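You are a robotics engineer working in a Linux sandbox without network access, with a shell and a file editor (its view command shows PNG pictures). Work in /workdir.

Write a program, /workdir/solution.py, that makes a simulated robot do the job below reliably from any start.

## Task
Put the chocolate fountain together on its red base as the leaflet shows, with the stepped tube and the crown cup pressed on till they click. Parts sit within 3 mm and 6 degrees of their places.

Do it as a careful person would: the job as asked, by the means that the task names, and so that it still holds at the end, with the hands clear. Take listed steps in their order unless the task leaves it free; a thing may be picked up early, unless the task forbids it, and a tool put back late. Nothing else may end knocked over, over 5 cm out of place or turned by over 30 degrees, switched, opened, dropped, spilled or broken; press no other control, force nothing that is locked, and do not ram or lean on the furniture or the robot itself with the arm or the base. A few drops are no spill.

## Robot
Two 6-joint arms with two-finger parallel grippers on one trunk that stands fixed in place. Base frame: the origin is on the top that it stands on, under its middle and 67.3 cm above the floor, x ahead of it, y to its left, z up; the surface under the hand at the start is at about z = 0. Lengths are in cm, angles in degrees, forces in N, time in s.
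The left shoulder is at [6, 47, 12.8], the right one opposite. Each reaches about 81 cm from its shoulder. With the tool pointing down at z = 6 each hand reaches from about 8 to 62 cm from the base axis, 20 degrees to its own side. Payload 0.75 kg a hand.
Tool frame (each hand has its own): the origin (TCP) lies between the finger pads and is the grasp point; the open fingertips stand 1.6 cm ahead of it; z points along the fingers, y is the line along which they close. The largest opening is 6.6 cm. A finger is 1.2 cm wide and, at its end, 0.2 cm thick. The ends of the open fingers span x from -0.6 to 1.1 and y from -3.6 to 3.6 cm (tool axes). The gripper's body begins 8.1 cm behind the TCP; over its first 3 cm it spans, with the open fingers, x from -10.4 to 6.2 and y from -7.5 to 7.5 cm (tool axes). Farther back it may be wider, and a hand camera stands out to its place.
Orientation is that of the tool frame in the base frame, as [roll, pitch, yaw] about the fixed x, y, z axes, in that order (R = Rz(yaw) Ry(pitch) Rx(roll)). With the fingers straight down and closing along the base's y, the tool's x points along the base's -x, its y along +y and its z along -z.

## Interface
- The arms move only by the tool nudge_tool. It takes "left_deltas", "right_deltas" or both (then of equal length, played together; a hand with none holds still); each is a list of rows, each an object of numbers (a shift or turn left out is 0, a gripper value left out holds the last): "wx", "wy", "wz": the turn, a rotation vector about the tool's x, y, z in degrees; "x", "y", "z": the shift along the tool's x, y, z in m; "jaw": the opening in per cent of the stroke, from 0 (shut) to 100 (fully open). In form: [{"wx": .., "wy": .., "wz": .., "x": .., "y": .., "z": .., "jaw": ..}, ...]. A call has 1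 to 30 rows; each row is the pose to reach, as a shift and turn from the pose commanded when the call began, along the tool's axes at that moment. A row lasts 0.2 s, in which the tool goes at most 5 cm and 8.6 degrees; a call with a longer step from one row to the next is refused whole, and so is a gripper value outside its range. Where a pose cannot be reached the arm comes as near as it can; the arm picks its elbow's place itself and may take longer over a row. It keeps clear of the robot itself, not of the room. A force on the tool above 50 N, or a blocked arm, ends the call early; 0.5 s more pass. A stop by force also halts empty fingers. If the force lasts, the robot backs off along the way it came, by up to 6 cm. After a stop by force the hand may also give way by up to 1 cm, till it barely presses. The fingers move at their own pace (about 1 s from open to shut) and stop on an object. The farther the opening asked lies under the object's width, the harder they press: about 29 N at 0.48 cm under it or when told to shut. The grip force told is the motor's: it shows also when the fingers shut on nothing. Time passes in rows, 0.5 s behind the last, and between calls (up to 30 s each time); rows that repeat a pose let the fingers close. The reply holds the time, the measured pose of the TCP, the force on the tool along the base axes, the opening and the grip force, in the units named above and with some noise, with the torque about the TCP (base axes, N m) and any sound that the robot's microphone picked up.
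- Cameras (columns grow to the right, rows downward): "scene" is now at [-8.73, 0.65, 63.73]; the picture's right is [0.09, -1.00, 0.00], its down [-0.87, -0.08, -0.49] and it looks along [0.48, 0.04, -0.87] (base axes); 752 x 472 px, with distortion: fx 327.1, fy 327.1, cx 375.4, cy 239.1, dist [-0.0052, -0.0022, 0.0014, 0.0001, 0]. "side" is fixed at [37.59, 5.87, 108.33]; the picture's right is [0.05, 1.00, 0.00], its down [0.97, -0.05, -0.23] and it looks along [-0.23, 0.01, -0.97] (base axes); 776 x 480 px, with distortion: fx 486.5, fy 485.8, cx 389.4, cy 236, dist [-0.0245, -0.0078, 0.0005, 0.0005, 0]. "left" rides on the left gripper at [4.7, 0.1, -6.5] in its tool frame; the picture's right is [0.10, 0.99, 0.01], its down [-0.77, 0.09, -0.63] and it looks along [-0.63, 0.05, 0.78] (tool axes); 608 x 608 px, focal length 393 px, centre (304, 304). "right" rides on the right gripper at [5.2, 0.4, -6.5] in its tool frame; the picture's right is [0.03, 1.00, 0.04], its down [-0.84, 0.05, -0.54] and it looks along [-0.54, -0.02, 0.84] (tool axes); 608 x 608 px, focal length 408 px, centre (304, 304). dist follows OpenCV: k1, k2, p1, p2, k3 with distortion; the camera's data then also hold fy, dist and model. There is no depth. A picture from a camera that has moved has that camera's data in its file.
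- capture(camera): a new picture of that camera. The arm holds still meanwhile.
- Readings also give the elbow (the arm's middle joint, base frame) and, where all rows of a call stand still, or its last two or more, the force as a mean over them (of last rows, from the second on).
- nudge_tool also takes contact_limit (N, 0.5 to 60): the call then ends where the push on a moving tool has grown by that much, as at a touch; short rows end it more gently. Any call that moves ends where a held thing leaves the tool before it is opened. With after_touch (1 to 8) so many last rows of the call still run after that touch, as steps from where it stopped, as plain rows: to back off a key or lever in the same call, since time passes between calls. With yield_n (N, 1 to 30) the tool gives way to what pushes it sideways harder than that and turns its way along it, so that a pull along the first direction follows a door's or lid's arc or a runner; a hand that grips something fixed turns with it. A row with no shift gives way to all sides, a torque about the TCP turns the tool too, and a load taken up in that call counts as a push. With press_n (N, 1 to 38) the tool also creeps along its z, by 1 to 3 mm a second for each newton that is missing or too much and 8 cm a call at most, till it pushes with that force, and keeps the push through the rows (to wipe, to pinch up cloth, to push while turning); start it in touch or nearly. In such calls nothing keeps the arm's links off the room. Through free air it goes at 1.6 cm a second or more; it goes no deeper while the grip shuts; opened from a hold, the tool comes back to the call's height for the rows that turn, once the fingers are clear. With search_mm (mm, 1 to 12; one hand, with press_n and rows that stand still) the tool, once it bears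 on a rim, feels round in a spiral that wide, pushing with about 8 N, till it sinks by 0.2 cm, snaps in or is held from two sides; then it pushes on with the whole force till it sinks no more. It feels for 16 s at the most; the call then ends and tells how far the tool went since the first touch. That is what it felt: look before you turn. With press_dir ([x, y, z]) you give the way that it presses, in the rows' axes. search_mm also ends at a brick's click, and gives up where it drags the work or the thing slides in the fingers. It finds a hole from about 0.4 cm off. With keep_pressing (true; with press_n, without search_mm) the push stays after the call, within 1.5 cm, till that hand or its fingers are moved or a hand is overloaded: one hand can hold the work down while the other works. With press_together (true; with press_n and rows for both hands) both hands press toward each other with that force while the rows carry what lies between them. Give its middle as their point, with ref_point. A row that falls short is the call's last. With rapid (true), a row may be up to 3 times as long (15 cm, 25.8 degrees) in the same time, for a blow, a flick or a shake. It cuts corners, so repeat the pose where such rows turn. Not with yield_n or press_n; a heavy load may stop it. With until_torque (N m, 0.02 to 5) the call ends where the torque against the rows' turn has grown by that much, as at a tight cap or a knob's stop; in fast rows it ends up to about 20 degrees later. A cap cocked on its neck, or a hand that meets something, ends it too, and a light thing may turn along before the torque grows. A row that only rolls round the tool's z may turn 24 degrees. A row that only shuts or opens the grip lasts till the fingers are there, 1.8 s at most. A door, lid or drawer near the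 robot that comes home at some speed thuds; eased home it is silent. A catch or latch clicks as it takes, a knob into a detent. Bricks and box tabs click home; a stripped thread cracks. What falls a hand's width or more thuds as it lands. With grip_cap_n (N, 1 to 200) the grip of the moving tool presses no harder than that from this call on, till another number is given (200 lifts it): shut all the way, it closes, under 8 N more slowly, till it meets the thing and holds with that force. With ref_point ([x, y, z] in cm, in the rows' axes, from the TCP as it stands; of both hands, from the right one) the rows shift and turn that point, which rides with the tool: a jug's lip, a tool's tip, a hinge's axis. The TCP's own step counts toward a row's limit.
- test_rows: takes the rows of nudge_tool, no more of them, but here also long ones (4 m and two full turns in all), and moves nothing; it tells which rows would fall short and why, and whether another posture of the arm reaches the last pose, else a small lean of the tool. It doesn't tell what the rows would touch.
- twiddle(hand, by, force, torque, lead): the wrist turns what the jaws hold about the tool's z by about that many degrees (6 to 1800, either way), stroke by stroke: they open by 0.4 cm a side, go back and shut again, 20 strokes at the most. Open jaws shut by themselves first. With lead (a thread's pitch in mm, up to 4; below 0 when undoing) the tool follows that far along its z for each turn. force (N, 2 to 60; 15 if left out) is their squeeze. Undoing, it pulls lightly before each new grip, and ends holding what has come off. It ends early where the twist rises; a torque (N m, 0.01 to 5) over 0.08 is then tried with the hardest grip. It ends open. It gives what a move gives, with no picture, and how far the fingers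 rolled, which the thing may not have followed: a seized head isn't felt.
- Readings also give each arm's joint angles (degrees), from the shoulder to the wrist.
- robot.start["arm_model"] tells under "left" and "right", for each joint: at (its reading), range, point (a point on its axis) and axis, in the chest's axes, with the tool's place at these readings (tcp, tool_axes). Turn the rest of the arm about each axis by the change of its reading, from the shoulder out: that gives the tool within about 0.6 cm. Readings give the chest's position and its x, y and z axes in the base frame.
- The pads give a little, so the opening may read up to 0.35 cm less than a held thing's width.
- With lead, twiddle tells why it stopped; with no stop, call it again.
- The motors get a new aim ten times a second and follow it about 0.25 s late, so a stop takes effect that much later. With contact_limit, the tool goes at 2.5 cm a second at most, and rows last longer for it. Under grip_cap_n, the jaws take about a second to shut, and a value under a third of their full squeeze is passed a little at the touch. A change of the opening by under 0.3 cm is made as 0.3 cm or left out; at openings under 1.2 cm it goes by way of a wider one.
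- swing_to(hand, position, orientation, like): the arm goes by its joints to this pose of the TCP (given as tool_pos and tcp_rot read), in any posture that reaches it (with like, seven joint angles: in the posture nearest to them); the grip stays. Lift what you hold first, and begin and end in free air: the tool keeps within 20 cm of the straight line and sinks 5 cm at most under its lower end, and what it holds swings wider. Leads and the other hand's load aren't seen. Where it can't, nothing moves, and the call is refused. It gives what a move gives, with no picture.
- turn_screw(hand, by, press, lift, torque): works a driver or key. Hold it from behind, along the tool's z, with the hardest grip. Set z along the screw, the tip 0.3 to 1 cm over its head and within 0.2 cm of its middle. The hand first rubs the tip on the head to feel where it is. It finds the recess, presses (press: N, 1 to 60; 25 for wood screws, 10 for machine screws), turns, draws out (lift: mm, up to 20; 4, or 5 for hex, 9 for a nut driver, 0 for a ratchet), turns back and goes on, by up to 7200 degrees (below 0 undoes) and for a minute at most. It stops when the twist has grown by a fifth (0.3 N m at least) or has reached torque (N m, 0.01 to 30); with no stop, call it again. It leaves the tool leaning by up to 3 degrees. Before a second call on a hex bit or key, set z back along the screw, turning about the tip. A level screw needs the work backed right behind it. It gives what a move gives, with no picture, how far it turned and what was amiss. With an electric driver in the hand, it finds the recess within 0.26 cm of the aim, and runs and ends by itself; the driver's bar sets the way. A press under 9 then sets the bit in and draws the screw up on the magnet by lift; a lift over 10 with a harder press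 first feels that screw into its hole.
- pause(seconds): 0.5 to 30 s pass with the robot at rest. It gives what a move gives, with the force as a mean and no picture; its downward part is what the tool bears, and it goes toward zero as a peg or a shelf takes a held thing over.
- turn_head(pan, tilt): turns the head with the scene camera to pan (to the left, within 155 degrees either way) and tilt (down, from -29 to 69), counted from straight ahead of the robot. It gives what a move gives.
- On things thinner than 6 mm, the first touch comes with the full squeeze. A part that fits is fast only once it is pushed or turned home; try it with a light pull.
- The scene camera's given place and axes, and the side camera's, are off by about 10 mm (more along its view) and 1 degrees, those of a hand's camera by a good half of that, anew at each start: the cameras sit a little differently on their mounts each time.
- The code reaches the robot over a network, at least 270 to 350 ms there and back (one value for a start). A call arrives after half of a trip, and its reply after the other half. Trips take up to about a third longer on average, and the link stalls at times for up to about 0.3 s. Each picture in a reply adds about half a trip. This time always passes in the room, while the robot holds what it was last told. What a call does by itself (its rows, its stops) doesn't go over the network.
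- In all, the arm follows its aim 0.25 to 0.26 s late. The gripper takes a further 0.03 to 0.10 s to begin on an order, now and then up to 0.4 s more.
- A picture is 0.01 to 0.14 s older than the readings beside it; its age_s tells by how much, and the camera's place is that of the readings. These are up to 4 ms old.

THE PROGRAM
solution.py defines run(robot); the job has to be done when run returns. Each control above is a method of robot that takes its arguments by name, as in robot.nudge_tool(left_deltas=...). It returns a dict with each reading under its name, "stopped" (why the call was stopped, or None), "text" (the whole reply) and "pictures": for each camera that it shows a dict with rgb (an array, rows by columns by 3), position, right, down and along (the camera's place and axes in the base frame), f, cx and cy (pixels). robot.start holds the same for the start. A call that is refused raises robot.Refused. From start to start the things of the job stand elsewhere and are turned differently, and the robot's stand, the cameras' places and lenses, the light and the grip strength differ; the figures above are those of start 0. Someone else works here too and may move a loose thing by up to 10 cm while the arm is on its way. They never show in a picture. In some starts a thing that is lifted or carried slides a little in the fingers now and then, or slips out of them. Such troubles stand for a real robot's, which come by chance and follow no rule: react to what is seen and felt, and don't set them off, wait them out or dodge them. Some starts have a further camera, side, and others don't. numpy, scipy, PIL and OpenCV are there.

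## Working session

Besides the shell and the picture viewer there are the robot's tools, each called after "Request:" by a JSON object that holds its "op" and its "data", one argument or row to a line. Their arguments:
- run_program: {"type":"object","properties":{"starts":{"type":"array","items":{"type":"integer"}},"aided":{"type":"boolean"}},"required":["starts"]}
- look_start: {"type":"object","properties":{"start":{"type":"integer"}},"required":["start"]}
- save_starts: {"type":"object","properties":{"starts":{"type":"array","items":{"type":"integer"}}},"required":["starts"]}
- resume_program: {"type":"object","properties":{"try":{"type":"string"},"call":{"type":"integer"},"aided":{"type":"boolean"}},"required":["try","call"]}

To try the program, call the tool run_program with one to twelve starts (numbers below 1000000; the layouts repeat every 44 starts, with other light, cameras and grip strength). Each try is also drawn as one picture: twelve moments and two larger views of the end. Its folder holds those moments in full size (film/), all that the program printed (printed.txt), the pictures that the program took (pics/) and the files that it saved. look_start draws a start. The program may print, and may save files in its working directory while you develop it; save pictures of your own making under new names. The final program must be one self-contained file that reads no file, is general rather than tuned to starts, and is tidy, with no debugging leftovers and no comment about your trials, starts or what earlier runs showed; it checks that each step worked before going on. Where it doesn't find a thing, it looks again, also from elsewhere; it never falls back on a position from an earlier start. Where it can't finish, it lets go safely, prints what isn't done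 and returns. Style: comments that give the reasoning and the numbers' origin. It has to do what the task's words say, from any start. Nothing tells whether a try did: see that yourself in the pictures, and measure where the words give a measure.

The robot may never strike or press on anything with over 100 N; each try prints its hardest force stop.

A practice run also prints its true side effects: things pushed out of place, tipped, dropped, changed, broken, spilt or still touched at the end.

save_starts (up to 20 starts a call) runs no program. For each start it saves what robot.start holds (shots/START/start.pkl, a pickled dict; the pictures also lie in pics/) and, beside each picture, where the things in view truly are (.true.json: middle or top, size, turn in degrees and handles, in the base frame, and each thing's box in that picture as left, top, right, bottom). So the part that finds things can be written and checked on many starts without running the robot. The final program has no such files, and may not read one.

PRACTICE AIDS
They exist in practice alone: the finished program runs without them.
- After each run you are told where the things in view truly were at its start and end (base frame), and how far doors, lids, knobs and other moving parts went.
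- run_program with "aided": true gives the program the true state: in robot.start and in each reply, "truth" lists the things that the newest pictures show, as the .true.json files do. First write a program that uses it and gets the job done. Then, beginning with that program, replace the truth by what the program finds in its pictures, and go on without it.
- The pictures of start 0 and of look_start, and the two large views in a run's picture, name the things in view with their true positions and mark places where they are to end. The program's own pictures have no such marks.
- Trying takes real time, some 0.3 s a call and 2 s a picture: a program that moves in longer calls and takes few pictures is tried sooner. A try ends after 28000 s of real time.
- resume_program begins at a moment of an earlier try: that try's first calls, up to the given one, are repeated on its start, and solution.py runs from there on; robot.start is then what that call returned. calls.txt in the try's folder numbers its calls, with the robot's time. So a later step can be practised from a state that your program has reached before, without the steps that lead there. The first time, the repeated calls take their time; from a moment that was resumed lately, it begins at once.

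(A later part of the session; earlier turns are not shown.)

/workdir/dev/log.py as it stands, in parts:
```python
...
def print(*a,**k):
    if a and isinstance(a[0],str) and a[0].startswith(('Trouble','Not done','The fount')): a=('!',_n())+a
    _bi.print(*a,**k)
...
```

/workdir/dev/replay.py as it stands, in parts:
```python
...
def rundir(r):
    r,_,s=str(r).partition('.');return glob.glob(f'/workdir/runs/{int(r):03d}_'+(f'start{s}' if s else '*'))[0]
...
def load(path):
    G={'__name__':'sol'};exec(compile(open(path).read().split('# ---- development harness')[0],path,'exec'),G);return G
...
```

```bash
cd /workdir; grep -v '    down' runs/019_start1/log.txt | cut -c1-150 | head -90
```

```text
   # 5 l
   # 6 r
  find auger 47 0.45 False [[32.0, -40.0, 8.0], [30.0, 33.0, 7.0], [51.0, 46.0, 7.0]]
 aimed right True [ 13. -53.  42.   2.  84.  -2.] [-18.  -5.  19.]
 aimed left True [ -60.   31.  -39.  -48.   49. -120.] [-3. 29. 31.]
  find auger 54 0.3 True [[32.0, -40.0, 8.0], [50.0, 15.0, 8.0], [51.0, 46.0, 7.0]]
surveyed 54 size [0.88 0.91] table -0.52 cpu 54
    base [23.73  3.25  4.03] 1 
    basin [16.08 26.22  1.56] 0 
    auger [ 32.4  -39.7    9.25] 0 
    wide tube [ 38.3  -29.75   3.62] 0 
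    large tier [40.28 17.95  1.23] 0 
    stepped tube [ 20.04 -30.1    1.06] 93 
    middle tier [ 61.34 -21.06   1.1 ] 0 
    small tier [ 41.93 -13.3    0.95] 0 
    crown cup [52.72 -6.42  0.76] 0 
    auger guide [29.57 33.14  1.38] 0 
 aimed left True [-73.  35. -40.   9. 105.  12.] [-2.  2. 17.]
   # 57 l base 0.88 step 0.80 smal 0.82
pin 33
== basin 59 left 105 ease 0.74 [-77. -26.  58.  15.  49. 124.]  cpu 55
   # 63 l basi 0.79
   # 65 l basi 0.60 basi 0.62
   # 69 l basi 0.42 basi 0.50
 gripped 70 2.73 33.3
   # 71 l basi 0.50
   # 73 l basi 0.48 basi 0.48
 picked 2.68 [-0.09 -0.05 -0.    0.95 -0.23  0.  ]
 brought 75 [-73.  16.  -3.  12.  67. 130.]
 aimed right True [  82.  -14.   16.  -28.   42. -144.] [ -7. -11.  30.]
   # 78 r base 0.65
   # 79 l basi 0.30 basi 0.51
   # 80 r basi 0.30 basi 0.64 base 0.67
 seen [-0.09  0.01  5.76] lean 0.3 F [-1.4  3.4 -3.1] hand [-0.13 -0.02 -0.31  0.16 -0.08 -0.49]
   # 82 l basi 0.49 basi 0.54
   # 83 r basi 0.62 basi 0.61
 seen [-0.1  -0.1   4.28] lean 0.9 F [-0.5  0.4 -0.6] hand [-0.08 -0.04 -0.58  0.92 -0.34 -0.62]
 sunk 85 2.3 [ 0.1  -0.    2.28] lean 0.1 F [ 0.5 -0.5 -0.3]
   # 86 l basi 0.51 basi 0.58 base 0.24
   # 87 r basi 0.36 basi 0.59
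 seen [ 0.07 -0.01  2.4 ] lean 0.4 F [ 0.5 -0.5 -0.3] hand [-0.05 -0.02 -0.45  0.76 -0.02 -0.76]
   # 89 l basi 0.52 basi 0.59 base 0.42
   # 90 r basi 0.38 basi 0.59
 seen [-0.   -0.03  1.93] lean 0.5 F [ 0.4 -0.4 -1.9] hand [-0.08 -0.04 -0.54  0.51 -0.08  1.69]
 sunk 95 0.2 [-0.06 -0.02  0.1 ] lean 0.1 F [-1.3  1.7  0.6]
   # 96 l basi 0.59 basi 0.60 base 0.46
   # 97 r basi 0.60 basi 0.61
 seen [-0.02 -0.02  0.06] lean 0.6 F [-1.3  1.7  0.6] hand [-0.07 -0.04 -0.58  1.02 -0.06  1.  ]
   # 101 l base 0.69 basi 0.79 basi 0.78
   # 102 r basi 0.64 basi 0.64
 released basin [-0.05 -0.06  0.01] lean 0.6 HOME
== auger 102 right 45 ease 0.71 [ 54. -44.  49. -44.  68.  76.]  cpu 58
! 107 Trouble: the auger is not where it was.
   # 107 r auge 0.44 auge 0.46 auge 0.38 auge 0.33 auge 0.33 auge 0.42
surveyed 150 size [0.88 0.91] table -0.38 cpu 93
    base [23.7   3.28  4.18] 1 
    basin [23.71  3.2   7.84] 0 tower
    auger [ 32.44 -39.61   9.37] 0 
    wide tube [ 38.31 -29.6    3.77] 0 
    large tier [40.2  18.05  1.37] 0 
    stepped tube [ 20.06 -30.01   1.18] 93 
    middle tier [ 61.32 -20.88   1.23] 0 
    small tier [ 41.88 -13.16   1.07] 0 
    crown cup [52.64 -6.28  0.89] 0 
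    auger guide [29.45 33.24  1.51] 0 
== auger 150 right 45 ease 0.69 [ 48.  -0.  14. -35. 105. 128.]  cpu 94
   # 154 r auge 0.77 auge 0.62 auge 0.58 auge 0.12 auge 0.63 auge 0.72
   # 156 r auge 0.59 auge 0.60
   # 158 r auge 0.70 auge 0.69
 gripped 159 0.55 33.2
   # 160 r auge 0.64
   # 162 r auge 0.64 auge 0.66
 picked 0.69 [-0.08  0.    0.09  0.07 -0.02 -5.63]
 brought 164 [ 81.  11. -15. -33.  62.  49.]
 aimed left True [-98.  -8.  55. 117.  47.  43.] [-13.  10.  13.]
   # 168 l basi 0.74 base 0.50
   # 169 r auge 0.53 auge 0.52
   # 170 l auge 0.62 auge 0.62 base 0.53 basi 0.73
 seen [ 0.04 -0.38  5.22] lean 0.8 F [-0.4 -4.3 -1.5] hand [-0.05 -0.    0.09  0.03  0.28 -4.08]
   # 172 r auge 0.51 auge 0.52
   # 173 l auge 0.61 auge 0.61 base 0.55 basi 0.74
 seen [ 0.1  -0.08  4.26] lean 0.0 F [-0.1  0.5  1.4] hand [-0.05 -0.    0.1  -0.    0.3  -3.76]
 sunk 175 2.34 [ 0.13 -0.14  2.19] lean 0.4 F [0.3 0.6 1.2]
   # 176 r auge 0.47 auge 0.51
   # 177 l auge 0.58 auge 0.58 base 0.52 basi 0.71
 seen [ 0.11 -0.13  2.2 ] lean 0.3 F [0.3 0.6 1.2] hand [-0.05  0.    0.09  0.02  0.29 -4.03]
   # 181 r auge 0.50 auge 0.48
   # 182 l auge 0.59 auge 0.59 base 0.53 basi 0.73
 seen [-0.02 -0.03  2.06] lean 0.2 F [ 0.9  2.  -2.2] hand [-0.05 -0.    0.1   0.07  0.27 -4.08]
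 sunk 190 0.2 [ 0.05 -0.05 -0.03] lean 0.1 F [ 1.  -0.3  0.9]
```

View /workdir/runs/019_start1/film.png

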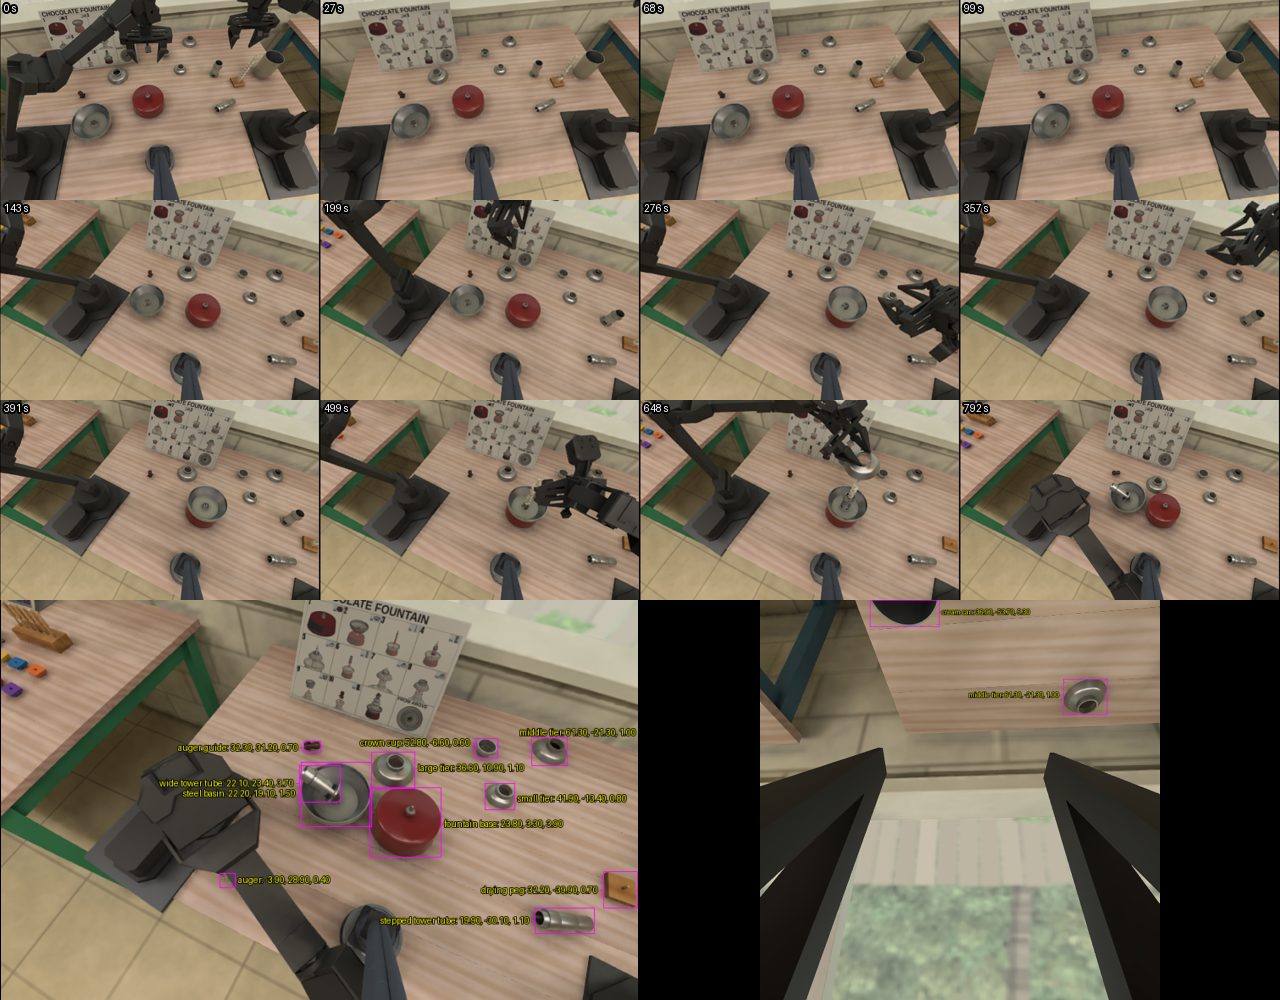

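```bash
cd /workdir && cat > dev/calls.py <<'EOF'
"""calls.py RUN.START a b [-t]"""
import sys,pickle,numpy as np
from replay import rundir
c=pickle.load(open(rundir(sys.argv[1])+'/calls.pkl','rb'))
for i in range(int(sys.argv[2]),min(int(sys.argv[3])+1,len(c))):
    n,k,r=c[i]
    if n=='nudge_tool':
        s='left' if 'left_deltas' in k else 'right';rows=k[s+'_deltas']
        if isinstance(r,str): print(i,s,'REFUSED',r);continue
        q=(np.delete(r[s+'_joint angles'],2)-[0,0,90,0,0,0])*([-1,1,1,-1,1,-1] if s=='left' else 1)
        print(i,s[0],len(rows),r['clock'],q.round(1).tolist(),r[s+'_tool_pos'],r[s+'_wrist_force'],r[s+'_opening'],r['stopped'] or '',r.get('heard',''),{a:b for a,b in k.items() if 'deltas' not in a} or '',{a:b for a,b in r.items() if a not in c[0][2] and 'mean force' not in a and 'allow' not in a and a not in('heard','truth')} or '')
        if '-t' in sys.argv: print(r['text'][:300])
    else: print(i,n,k)
EOF
python3 dev/calls.py 19.1 288 304; grep -v '    down' runs/019_start1/log.txt | cut -c1-150 | sed -n '/== large/,$p' | head -20;  python3 dev/calls.py 19.3 455 466;  grep -v '    down' runs/019_start3/log.txt | cut -c1-150 | sed -n '/== small/,$p' | head -5
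```

```text
288 capture {'camera': 'left'}
289 l 3 628.5 [-57.3, 18.0, 40.9, -69.5, -43.2, 36.8] [39.47, 18.53, 3.8] [-1.2, 1.0, 1.8] 6.6    
290 capture {'camera': 'left'}
291 l 1 631.2 [-57.4, 18.3, 40.6, -69.5, -43.8, 36.9] [39.66, 18.46, 3.89] [-0.6, 1.3, 2.8] 4.18    
292 capture {'camera': 'left'}
293 l 6 634.0 [-57.5, 10.0, 40.0, -80.4, -41.4, 51.1] [39.4, 18.86, 8.27] [0.3, -0.5, -3.2] 4.18    
294 capture {'camera': 'left'}
295 l 30 639.1 [-56.7, -1.1, 19.5, -58.2, -0.6, 46.7] [35.14, 2.93, 27.19] [-0.2, -1.1, -2.0] 4.18    {'left hand out of reach, approached as far as the arm can': "row 17 (row 17: the arm can't take that pose from this posture; short by 1.4 cm and 4.0 degrees)"}
296 l 3 640.6 [-55.1, 0.4, 18.6, -72.8, 7.6, 66.3] [34.21, 2.09, 25.79] [-1.1, 1.9, -0.3] 4.18    
297 l 16 644.7 [-54.5, -10.5, 16.1, -33.9, 51.3, 42.3] [23.0, 8.23, 26.36] [-0.1, -0.9, 2.2] 4.18    
298 l 13 648.2 [-49.7, -7.2, 13.0, -54.6, 45.8, 85.2] [26.2, 5.13, 30.63] [-0.8, 0.1, 1.8] 4.18    
299 l 28 654.8 [-30.5, 17.3, 49.6, -121.6, 77.6, 172.6] [29.86, 13.68, 12.15] [1.0, 0.4, 0.8] 4.18    
300 l 20 659.8 [-12.7, -6.6, 55.2, -65.3, 29.8, 100.8] [33.9, 31.48, 5.02] [-1.2, -1.1, 12.8] 4.18    
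301 l 15 663.7 [-15.5, 16.4, 35.0, -80.6, 53.9, 146.9] [38.52, 21.42, 5.65] [-1.7, 0.8, -0.5] 4.18    
302 l 30 670.6 [-45.4, 31.7, -2.7, -103.6, 48.2, 153.6] [38.1, -6.15, 17.28] [-2.2, 3.4, 0.5] 4.18    
303 l 4 672.3 [-48.3, 34.8, -10.0, -104.6, 47.2, 152.8] [37.42, -9.58, 19.11] [-2.1, 3.3, 0.5] 4.18    
304 l 30 679.2 [-62.3, 5.9, 22.5, -67.0, 23.3, 90.1] [22.84, -0.69, 16.35] [1.7, -3.2, -1.6] 4.18    
== large tier 280 left 32 ease 0.70 [-65.   9.  46. -82. -44.  42.]  cpu 101
   # 286 l larg 0.63
   # 288 l larg 0.63 larg 0.63
   # 290 l larg 0.64 larg 0.63
 gripped 291 4.18 32.5
   # 292 l larg 0.70
   # 294 l larg 0.78 larg 0.77
 picked 4.29 [-0.16 -0.   -0.16 -0.17 -0.09  0.  ]
! 298 Trouble: the left arm does not take the posture asked for.
! 301 Trouble: the left arm does not take the posture asked for.
 STALL 305 1.2 [-4.83 -4.51 11.72] lean 13.5 F [ 2.3 -3.6 -2.4]
! 316 Trouble: the left arm does not reach there.
== large tier 316 left 32 ease 0.67 [-39.  29. -39. -23. 106. 128.]  cpu 103
! 321 Trouble: the left arm does not take the posture asked for.
== large tier 321 left 35 ease 0.51 [-38.  28. -47. -11. 104. 135.]  cpu 103
! 325 Trouble: the left arm does not take the posture asked for.
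== large tier 325 left 32 ease 0.75 [-55.   0.  -8.  -1.  98. 126.]  cpu 103
! 329 Trouble: the left arm does not take the posture asked for.
! 329 Trouble: neither arm gets at the large tier.
! 329 Trouble: neither arm gets at the large tier.
455 capture {'camera': 'right'}
456 l 22 783.2 [3.4, -28.9, -6.2, -2.6, 101.3, -1.1] [29.31, 47.51, 40.97] [2.4, -0.3, 2.1] 6.6    
457 r 1 784.7 [77.3, 17.8, -1.6, 128.4, -68.8, -92.0] [30.63, -3.97, 18.05] [0.3, 1.9, -1.2] 5.98    
458 r 30 790.6 [65.9, 7.9, -1.3, 34.9, -0.7, 16.9] [30.5, 7.43, 36.08] [-0.7, -0.2, -1.7] 5.98    {'right hand out of reach, approached as far as the arm can': "row 22 (row 22: the arm can't take that pose from this posture; short by 0.5 cm and 2.0 degrees)"}
459 r 27 791.7 [65.8, 7.9, -1.2, 34.6, -0.3, 17.2] [30.5, 7.43, 35.96] [-0.6, 0.7, -0.9] 5.98    {'right hand out of reach, approached as far as the arm can': "row 1 (row 1: the arm can't take that pose from this posture; short by 1.8 cm and 6.0 degrees)"}
460 r 30 798.9 [58.4, 21.5, -30.7, 91.7, -87.4, 58.5] [47.69, -17.24, 42.86] [-3.1, -4.4, -2.1] 5.98    
461 r 12 801.3 [65.4, 37.5, -46.5, 75.1, -104.5, 86.2] [42.53, -12.13, 41.75] [-2.9, -5.8, -1.4] 5.98    {'right hand out of reach, approached as far as the arm can': 'row 8 (row 8: joint 5 at its end (1 is at the shoulder); short by 1.2 cm and 3.0 degrees)'}
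462 r 30 802.7 [65.2, 37.9, -47.3, 75.1, -104.6, 86.2] [42.64, -12.2, 41.79] [-2.8, -5.6, -1.1] 5.98    {'right hand out of reach, approached as far as the arm can': 'row 1 (row 1: joint 5 at its end (1 is at the shoulder); short by 1.6 cm and 4.0 degrees)'}
463 r 17 803.7 [65.2, 38.0, -47.4, 75.1, -104.6, 86.2] [42.67, -12.2, 41.76] [-3.0, -5.2, -2.1] 5.98    {'right hand out of reach, approached as far as the arm can': 'row 1 (row 1: joint 5 at its end (1 is at the shoulder); short by 1.7 cm and 6.0 degrees)'}
464 r 1 804.9 [65.2, 38.0, -47.4, 75.1, -104.6, 86.2] [42.67, -12.2, 41.76] [-2.7, -5.0, -1.6] 5.98    
465 r 30 806.4 [65.2, 38.0, -47.4, 75.1, -104.6, 86.2] [42.67, -12.2, 41.76] [-1.8, -4.6, -3.4] 5.98    {'right hand out of reach, approached as far as the arm can': 'row 1 (row 1: joint 5 at its end (1 is at the shoulder); short by 0.9 cm and 3.0 degrees)'}
466 r 17 807.4 [65.1, 38.1, -48.0, 74.9, -104.6, 86.2] [42.7, -12.33, 41.98] [-2.6, -5.5, -1.9] 5.98    {'right hand out of reach, approached as far as the arm can': 'row 1 (row 1: joint 5 at its end (1 is at the shoulder); short by 1.0 cm and 4.0 degrees)'}
== small tier 455 right 40 ease 0.75 [ 52.  28.   6. -50.  77. 123.]  cpu 77
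! 463 Trouble: the right arm does not take the posture asked for.
== small tier 463 right 40 ease 0.75 [ 52.  28.   6. -50.  77. 123.]  cpu 79
! 470 Trouble: the right arm does not take the posture asked for.
== small tier 470 right 40 ease 0.75 [ 52.  28.   6. -50.  77. 123.]  cpu 80
```

```bash
cd /workdir && grep -l swing_to runs/*/calls.txt; grep -v '    down' runs/019_start3/log.txt | cut -c1-150 | sed -n '/== auger/,/== small/p' | awk '/== wide/{f=1} !(f&&/^   #/)' | grep -v sunk | cut -c1-125 | sed -n '1,22p;/released auger/,$p'; python3 dev/replay.py 19.1 73 79 80 86 87 107
```

```text
runs/005_start35/calls.txt
runs/006_start35/calls.txt
runs/007_start35/calls.txt
runs/009_start35/calls.txt
runs/010_start0/calls.txt
runs/010_start11/calls.txt
runs/010_start12/calls.txt
runs/010_start23/calls.txt
runs/010_start25/calls.txt
runs/010_start29/calls.txt
runs/010_start3/calls.txt
runs/010_start35/calls.txt
runs/010_start40/calls.txt
runs/010_start42/calls.txt
runs/010_start6/calls.txt
runs/010_start9/calls.txt
runs/011_start35/calls.txt
runs/012_start35/calls.txt
runs/013_start18/calls.txt
runs/013_start31/calls.txt
runs/014_start31/calls.txt
== auger 103 right 45 ease 0.74 [ 76. -34.  45. -46.  71.  87.]  cpu 56
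   # 108 r basi 0.78 auge 0.54 auge 0.55 auge 0.48 auge 0.47 auge 0.50 auge 0.58
== auger 108 right 45 ease 0.79 [ 17. -49.  52.  29.  50. -43.]  cpu 57
   # 111 r base 0.66 basi 0.69 auge 0.52 auge 0.55 auge 0.48 auge 0.45 auge 0.42 auge 0.48
== auger 111 right 45 ease 0.74 [ 68.   3.  10. -35. 105. 128.]  cpu 57
! 115 Trouble: the looks at the auger do not agree.
   # 115 r auge 0.60 auge 0.52 auge 0.46 auge 0.46 auge 0.53 auge 0.57
== auger 115 right 45 ease 0.75 [ 72. -39.  48. -44.  65.  77.]  cpu 58
   # 118 r base 0.61 basi 0.81 auge 0.53 auge 0.48 auge 0.45 auge 0.38 auge 0.46 auge 0.52
   # 120 r auge 0.60 auge 0.60
   # 122 r auge 0.58 auge 0.63
 gripped 123 0.59 33.1
   # 124 r auge 0.59
   # 126 r auge 0.60 auge 0.60
 picked 0.72 [-0.1   0.01  0.05  0.24 -0.18 -7.25]
 brought 128 [ 69.  14. -18. -40.  72.  65.]
 aimed left True [ -50.    9.   35. -134.   37.  -32.] [-6. 13. 13.]
   # 131 l basi 0.79 base 0.65
   # 132 r auge 0.53 auge 0.53
   # 133 l auge 0.53 auge 0.56 base 0.54 basi 0.53
 seen [-0.21 -0.28  5.57] lean 0.4 F [-1.3 -4.  -2.3] hand [-0.07  0.01  0.06  0.02  0.19 -4.5 ]
   # 135 r auge 0.58 auge 0.58
 released auger [ 0.01 -0.06 -0.  ] lean 0.2 HOME
== wide tube 168 right 32 ease 0.72 [101.  17.  20. 117. -72. -56.]  cpu 61
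 gripped 178 3.54 32.8
 picked 3.61 [ 0.05  0.    0.01 -0.44  0.56 -0.  ]
 brought 182 [  72.    9.  -15.  128.  -67. -112.]
 aimed left True [-40.  12.  23. -99.  49. -57.] [-2. 14. 13.]
 seen [-0.4   0.07 19.72] lean 1.0 F [-2.3 -3.8 -2.5] hand [ 0.08 -0.   -0.57  0.1   1.28  0.02]
 seen [ 0.05  0.1  19.05] lean 0.3 F [0.5 1.8 0.8] hand [ 0.08 -0.   -0.57  0.08  1.18  0.12]
 seen [ 0.33  0.11 15.73] lean 1.1 F [ 1.9  5.5 -0.1] hand [ 0.39  0.17 -0.53 -0.89  0.99  0.05]
 seen [-0.03 -0.02 15.65] lean 1.8 F [-0.4 -1.7 -1.2] hand [ 0.25  0.24 -0.55 -2.65  1.   -0.44]
 seen [ 0.04  0.08 13.93] lean 0.8 F [0.5 0.2 0.8] hand [ 0.15  0.17 -0.52 -1.91  0.58 -1.12]
 seen [ 0.08 -0.11  1.91] lean 1.9 F [-1.1  1.1  0.4] hand [  0.2    0.02  -0.57   0.1    0.85 -10.78]
 seen [0.02 0.07 1.78] lean 0.5 F [0.1 1.8 0.8] hand [  0.19   0.01  -0.52   0.27   0.6  -10.72]
 seen [0.02 0.03 0.15] lean 0.1 F [-0.1  0.2  1.7] hand [  0.21   0.04  -0.45   0.28   0.6  -10.85]
 released wide tube [-0.01  0.07  0.01] lean 0.2 HOME
== large tier 244 left 32 ease 0.75 [ -71.   21.   25.   72.   62. -129.]  cpu 65
 gripped 254 4.39 32.9
 picked 4.5 [-0.15 -0.01 -0.16 -0.14 -0.04 -0.  ]
 brought 259 [-72.  19. -22.  47.  55. -60.]
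 aimed right True [ 42. -11.  23.  31.  41. -55.] [ -5. -17.   7.]
 seen [-0.5  -0.03 16.06] lean 0.2 F [-1.5  4.5 -1.9] hand [-0.15 -0.01 -0.17 -0.07  0.07 -0.01]
 seen [ 0.11 -0.11 15.08] lean 0.4 F [-0.6 -0.3  1.4] hand [-0.15 -0.01 -0.16 -0.07 -0.03 -0.01]
 seen [ 0.13 -0.15  2.7 ] lean 0.2 F [-0.7 -0.5  1.1] hand [-0.05 -0.04 -0.12 -0.12 -0.08 -0.01]
 seen [-0.07 -0.09  2.54] lean 0.4 F [ 1.2 -5.1 -1.9] hand [-0.15 -0.01 -0.17 -0.08  0.04 -0.95]
 seen [0.01 0.06 2.31] lean 0.3 F [ 2.6 -5.7 -0.7] hand [-0.15 -0.01 -0.17 -0.07  0.05 -3.55]
 seen [0.02 0.03 0.08] lean 0.2 F [-0.7  4.7  2.1] hand [-0.14 -0.01 -0.17 -0.12  0.1  -5.15]
 released large tier [0.03 0.03 0.05] lean 0.1 HOME
== stepped tube 315 right 25 ease 0.71 [ 79.  -5.  42. -36.  50. -83.]  cpu 69
 gripped 326 3.3 33.4
 picked 3.37 [-0.03  0.    0.03 -0.08 -0.52 -0.  ]
 brought 331 [ 41.   2.   4.  59.  45. -72.]
 aimed left True [-94.  28.   5. 103.  83.  54.] [-21.   4.   8.]
 seen [ 0.06 -0.14 13.21] lean 1.0 F [0.6 0.4 1.3] hand [-0.04 -0.    0.03 -0.13 -0.4  -0.  ]
 seen [ 0.12 -0.11 11.99] lean 0.2 F [ 1.1 -0.5  1.1] hand [-0.04 -0.    0.03 -0.11 -0.39 -0.  ]
 seen [ 0.14 -0.03  8.53] lean 1.6 F [ 0.2 -1.5  1. ] hand [-0.12 -0.1   0.05  0.38 -1.92  0.01]
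 seen [ 0.03 -0.02  8.42] lean 1.3 F [ 1.   1.1 -1.9] hand [-0.04 -0.09  0.07  0.61 -0.49  0.01]
 seen [-0.05  0.02  6.66] lean 0.7 F [ 0.8 -0.5  1.6] hand [-0.04 -0.    0.04 -0.07 -0.35 -0.09]
 seen [-0.19  0.02  1.67] lean 1.6 F [ 0.7 -0.3  0.5] hand [-0.07 -0.04  0.05  1.36 -0.8  -0.11]
 seen [0.06 0.   1.34] lean 0.1 F [ 1.  -0.4  0.8] hand [-0.05 -0.06  0.07  1.03 -0.79 -0.22]
 seen [ 0.03 -0.01  0.12] lean 0.6 F [ 0.4 -0.1  2.5] hand [-0.07 -0.06  0.01  1.37 -0.72 -0.27]
 pressed 376 24 True [ 0.33  0.81 -0.  ] [-4.6 -5.2 25.7] 3.32
 released stepped tube [-0.01 -0.    0.02] lean 0.1 HOME
== middle tier 381 right 42 ease 0.59 [ 86.   4.  42. 155. -86. -23.]  cpu 73
 gripped 392 4.0 33.0
 picked 4.15 [-0.07 -0.   -0.15 -0.14  0.67  0.  ]
 brought 397 [  72.   17.  -22.  135.  -79. -107.]
 aimed left True [-40.  21. -25. -41.  79.  71.] [ 3. 17.  7.]
 seen [-0.62 -0.25 11.25] lean 0.8 F [-2.1 -3.7 -1.7] hand [-0.07 -0.   -0.16  0.03  0.81  0.01]
 seen [-0.08  0.11 10.89] lean 0.3 F [-0.2 -0.4  1.5] hand [-0.07 -0.   -0.17  0.03  0.85  0.01]
 seen [0.05 0.06 6.85] lean 0.3 F [1.1 4.7 1.5] hand [-0.07 -0.   -0.16  0.06  0.75  0.01]
 seen [-0.01 -0.11  6.69] lean 0.1 F [ 0.1 -1.  -1.9] hand [-0.07 -0.07 -0.11 -0.11  0.64 -0.06]
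 seen [0.   0.07 6.68] lean 0.1 F [1.9 4.7 0.8] hand [-0.07 -0.   -0.16  0.04  0.7  -0.09]
 seen [-0.07 -0.12  4.9 ] lean 0.3 F [0.1 0.7 1.6] hand [-0.07 -0.   -0.16  0.04  0.61 -0.49]
 seen [0.06 0.04 3.98] lean 0.2 F [-0.9  0.   1.7] hand [-0.07 -0.   -0.16  0.03  0.71 -0.26]
 seen [ 0.03 -0.05  3.85] lean 0.1 F [ 2.3  6.  -0.7] hand [-0.07 -0.   -0.16  0.07  0.67 -0.93]
 seen [-0.04 -0.04  0.05] lean 0.0 F [ 0.1 -1.   0.2] hand [-0.07  0.01 -0.17  0.04  0.55 -1.69]
 released middle tier [ 0.   -0.07  0.02] lean 1.4 HOME
== small tier 455 right 40 ease 0.75 [ 52.  28.   6. -50.  77. 123.]  cpu 77
```

View /workdir/v/m.png

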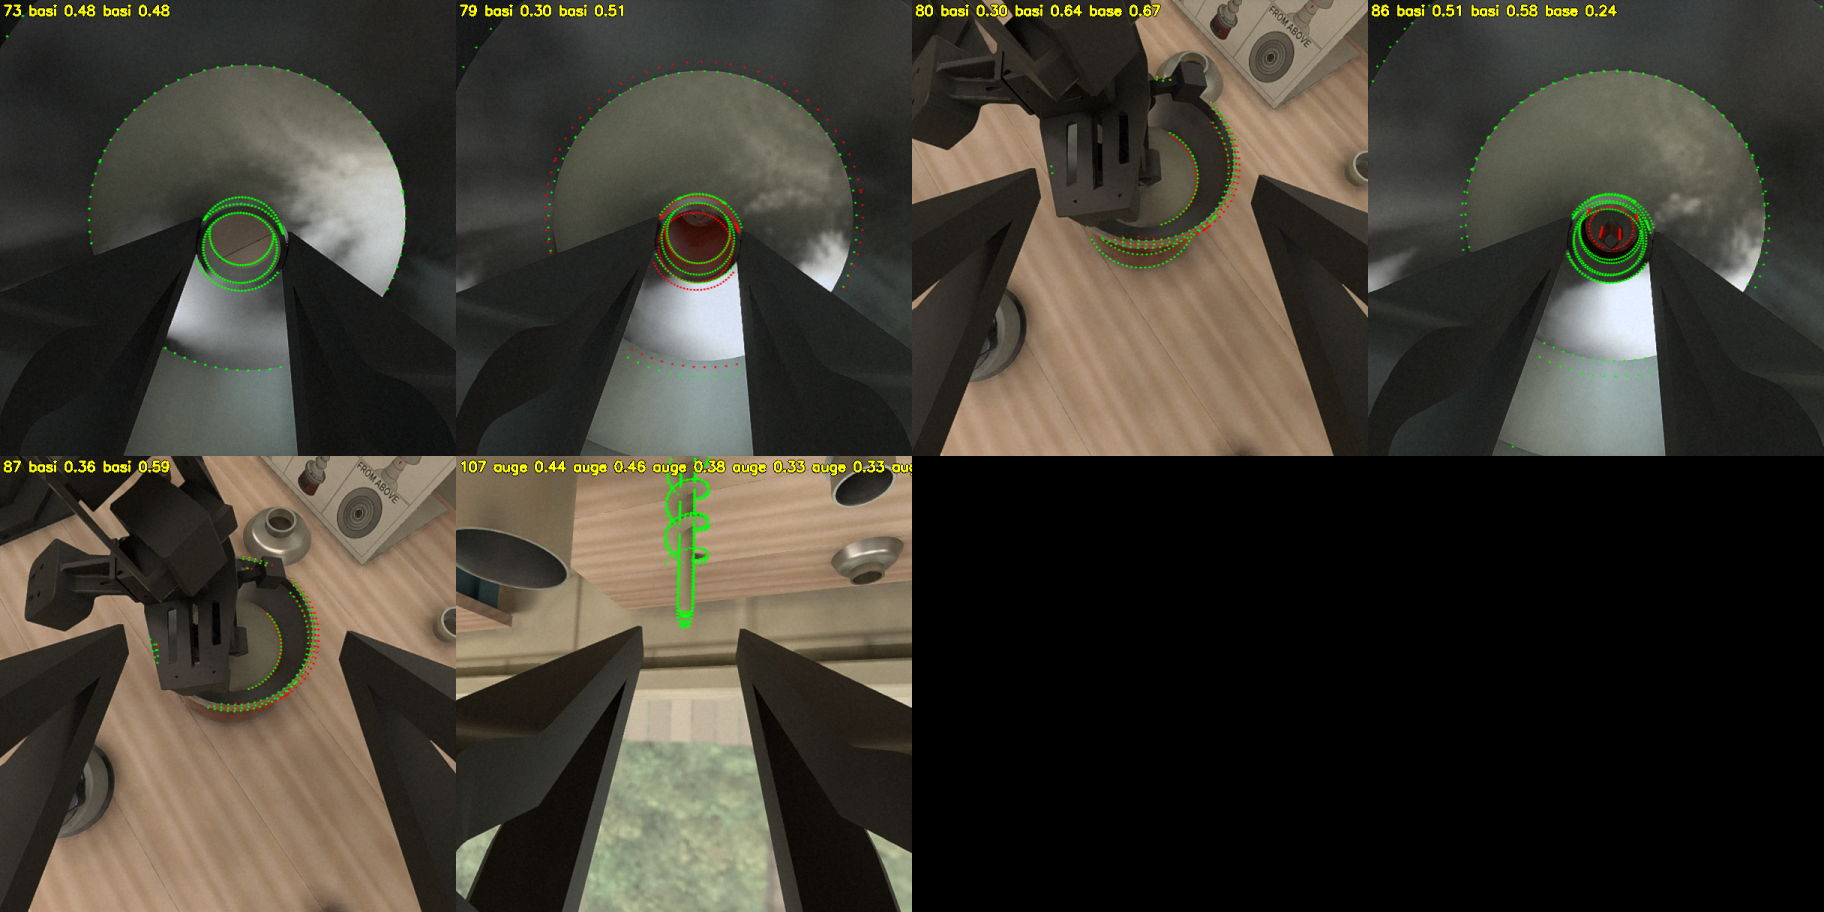

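```bash
cd /workdir && cat runs/019_start3/log.txt | cut -c1-130 | sed -n '/== wide/,/== large/p' | sed -n '10,36p'; python3 dev/replay.py 19.3 $(sed -n '/== wide/,/== large/p' runs/019_start3/log.txt | grep '   #' | sed -n '9,14p' | awk '{print $2}')
```

```text
 aimed left True [-40.  12.  23. -99.  49. -57.] [-2. 14. 13.]
   # 185 l basi 0.70 auge 0.50
   # 186 r wide 0.21 wide 0.64
   # 187 l basi 0.72 auge 0.52
 seen [-0.4   0.07 19.72] lean 1.0 F [-2.3 -3.8 -2.5] hand [ 0.08 -0.   -0.57  0.1   1.28  0.02]
   # 189 r wide 0.61 wide 0.63
   # 190 l basi 0.73 auge 0.52
 seen [ 0.05  0.1  19.05] lean 0.3 F [0.5 1.8 0.8] hand [ 0.08 -0.   -0.57  0.08  1.18  0.12]
    down [ 0.09  0.01 17.98] lean 0.2 F [0.5 0.1 1. ]
    down [-0.06 -0.02 16.92] lean 0.3 F [ 1.4  5.2 -0.4]
    down [-0.03  0.06 15.88] lean 0.2 F [2.1 4.7 0.6]
    down [ 0.03 -0.11 15.68] lean 0.3 F [ 1.9  5.5 -0.1]
 sunk 194 15.87 [ 0.03 -0.11 15.68] lean 0.3 F [ 1.9  5.5 -0.1]
   # 195 r wide 0.60 wide 0.64
   # 196 l wide 0.36 wide 0.43 basi 0.73 auge 0.52
 seen [ 0.33  0.11 15.73] lean 1.1 F [ 1.9  5.5 -0.1] hand [ 0.39  0.17 -0.53 -0.89  0.99  0.05]
   # 202 r wide 0.62 wide 0.61
   # 203 l wide 0.43 wide 0.49 basi 0.73 auge 0.55
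 seen [-0.03 -0.02 15.65] lean 1.8 F [-0.4 -1.7 -1.2] hand [ 0.25  0.24 -0.55 -2.65  1.   -0.44]
    down [-0.02  0.03 15.1 ] lean 0.5 F [ 1.2  5.1 -0.2]
    down [-0.03  0.01 14.68] lean 0.3 F [1.5 4.5 1. ]
    down [ 0.02 -0.16 14.42] lean 0.2 F [-0.1 -2.  -1.3]
    down [-0.08  0.03 14.11] lean 0.5 F [-0.6  0.5  0.3]
    down [ 0.09  0.01 13.89] lean 0.3 F [0.5 0.2 0.8]
 sunk 208 14.07 [ 0.09  0.01 13.89] lean 0.3 F [0.5 0.2 0.8]
   # 209 r wide 0.63 wide 0.63
   # 210 l wide 0.56 wide 0.62 basi 0.73 auge 0.58DIVERGED at 118 capture nudge_tool
DIVERGED at 118 capture nudge_tool
```

```bash
cd /workdir && python3 dev/replay.py 19.3 -r 195 196 203 210 -s0.75; python3 - <<'EOF'
import pickle
c=pickle.load(open('runs/019_start3/calls.pkl','rb'))
for i in (187,190,195,196,202,203,209,210):
    print(i,[(t['name'],t['centre'],t['tilt']) for t in c[i][2].get('truth',[]) if t['name'] in('wide tower tube','auger')])
EOF
```

```text
187 [('auger', [36.0, -4.5, 15.4], 0), ('wide tower tube', [35.9, -4.6, 29.7], 1)]
190 [('auger', [36.0, -4.5, 15.4], 0), ('wide tower tube', [36.3, -4.5, 29.1], 1)]
195 [('auger', [36.0, -4.5, 15.4], 0), ('wide tower tube', [36.2, -4.7, 25.7], 1)]
196 [('auger', [36.0, -4.5, 15.4], 0), ('wide tower tube', [36.2, -4.7, 25.7], 1)]
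202 [('auger', [36.0, -4.5, 15.4], 0), ('wide tower tube', [35.9, -4.8, 25.6], 1)]
203 [('auger', [36.0, -4.5, 15.4], 0), ('wide tower tube', [35.9, -4.8, 25.6], 1)]
209 [('auger', [36.0, -4.5, 15.4], 0), ('wide tower tube', [36.0, -4.9, 23.8], 3)]
210 [('auger', [36.0, -4.5, 15.4], 0), ('wide tower tube', [36.0, -4.9, 23.8], 3)]
```

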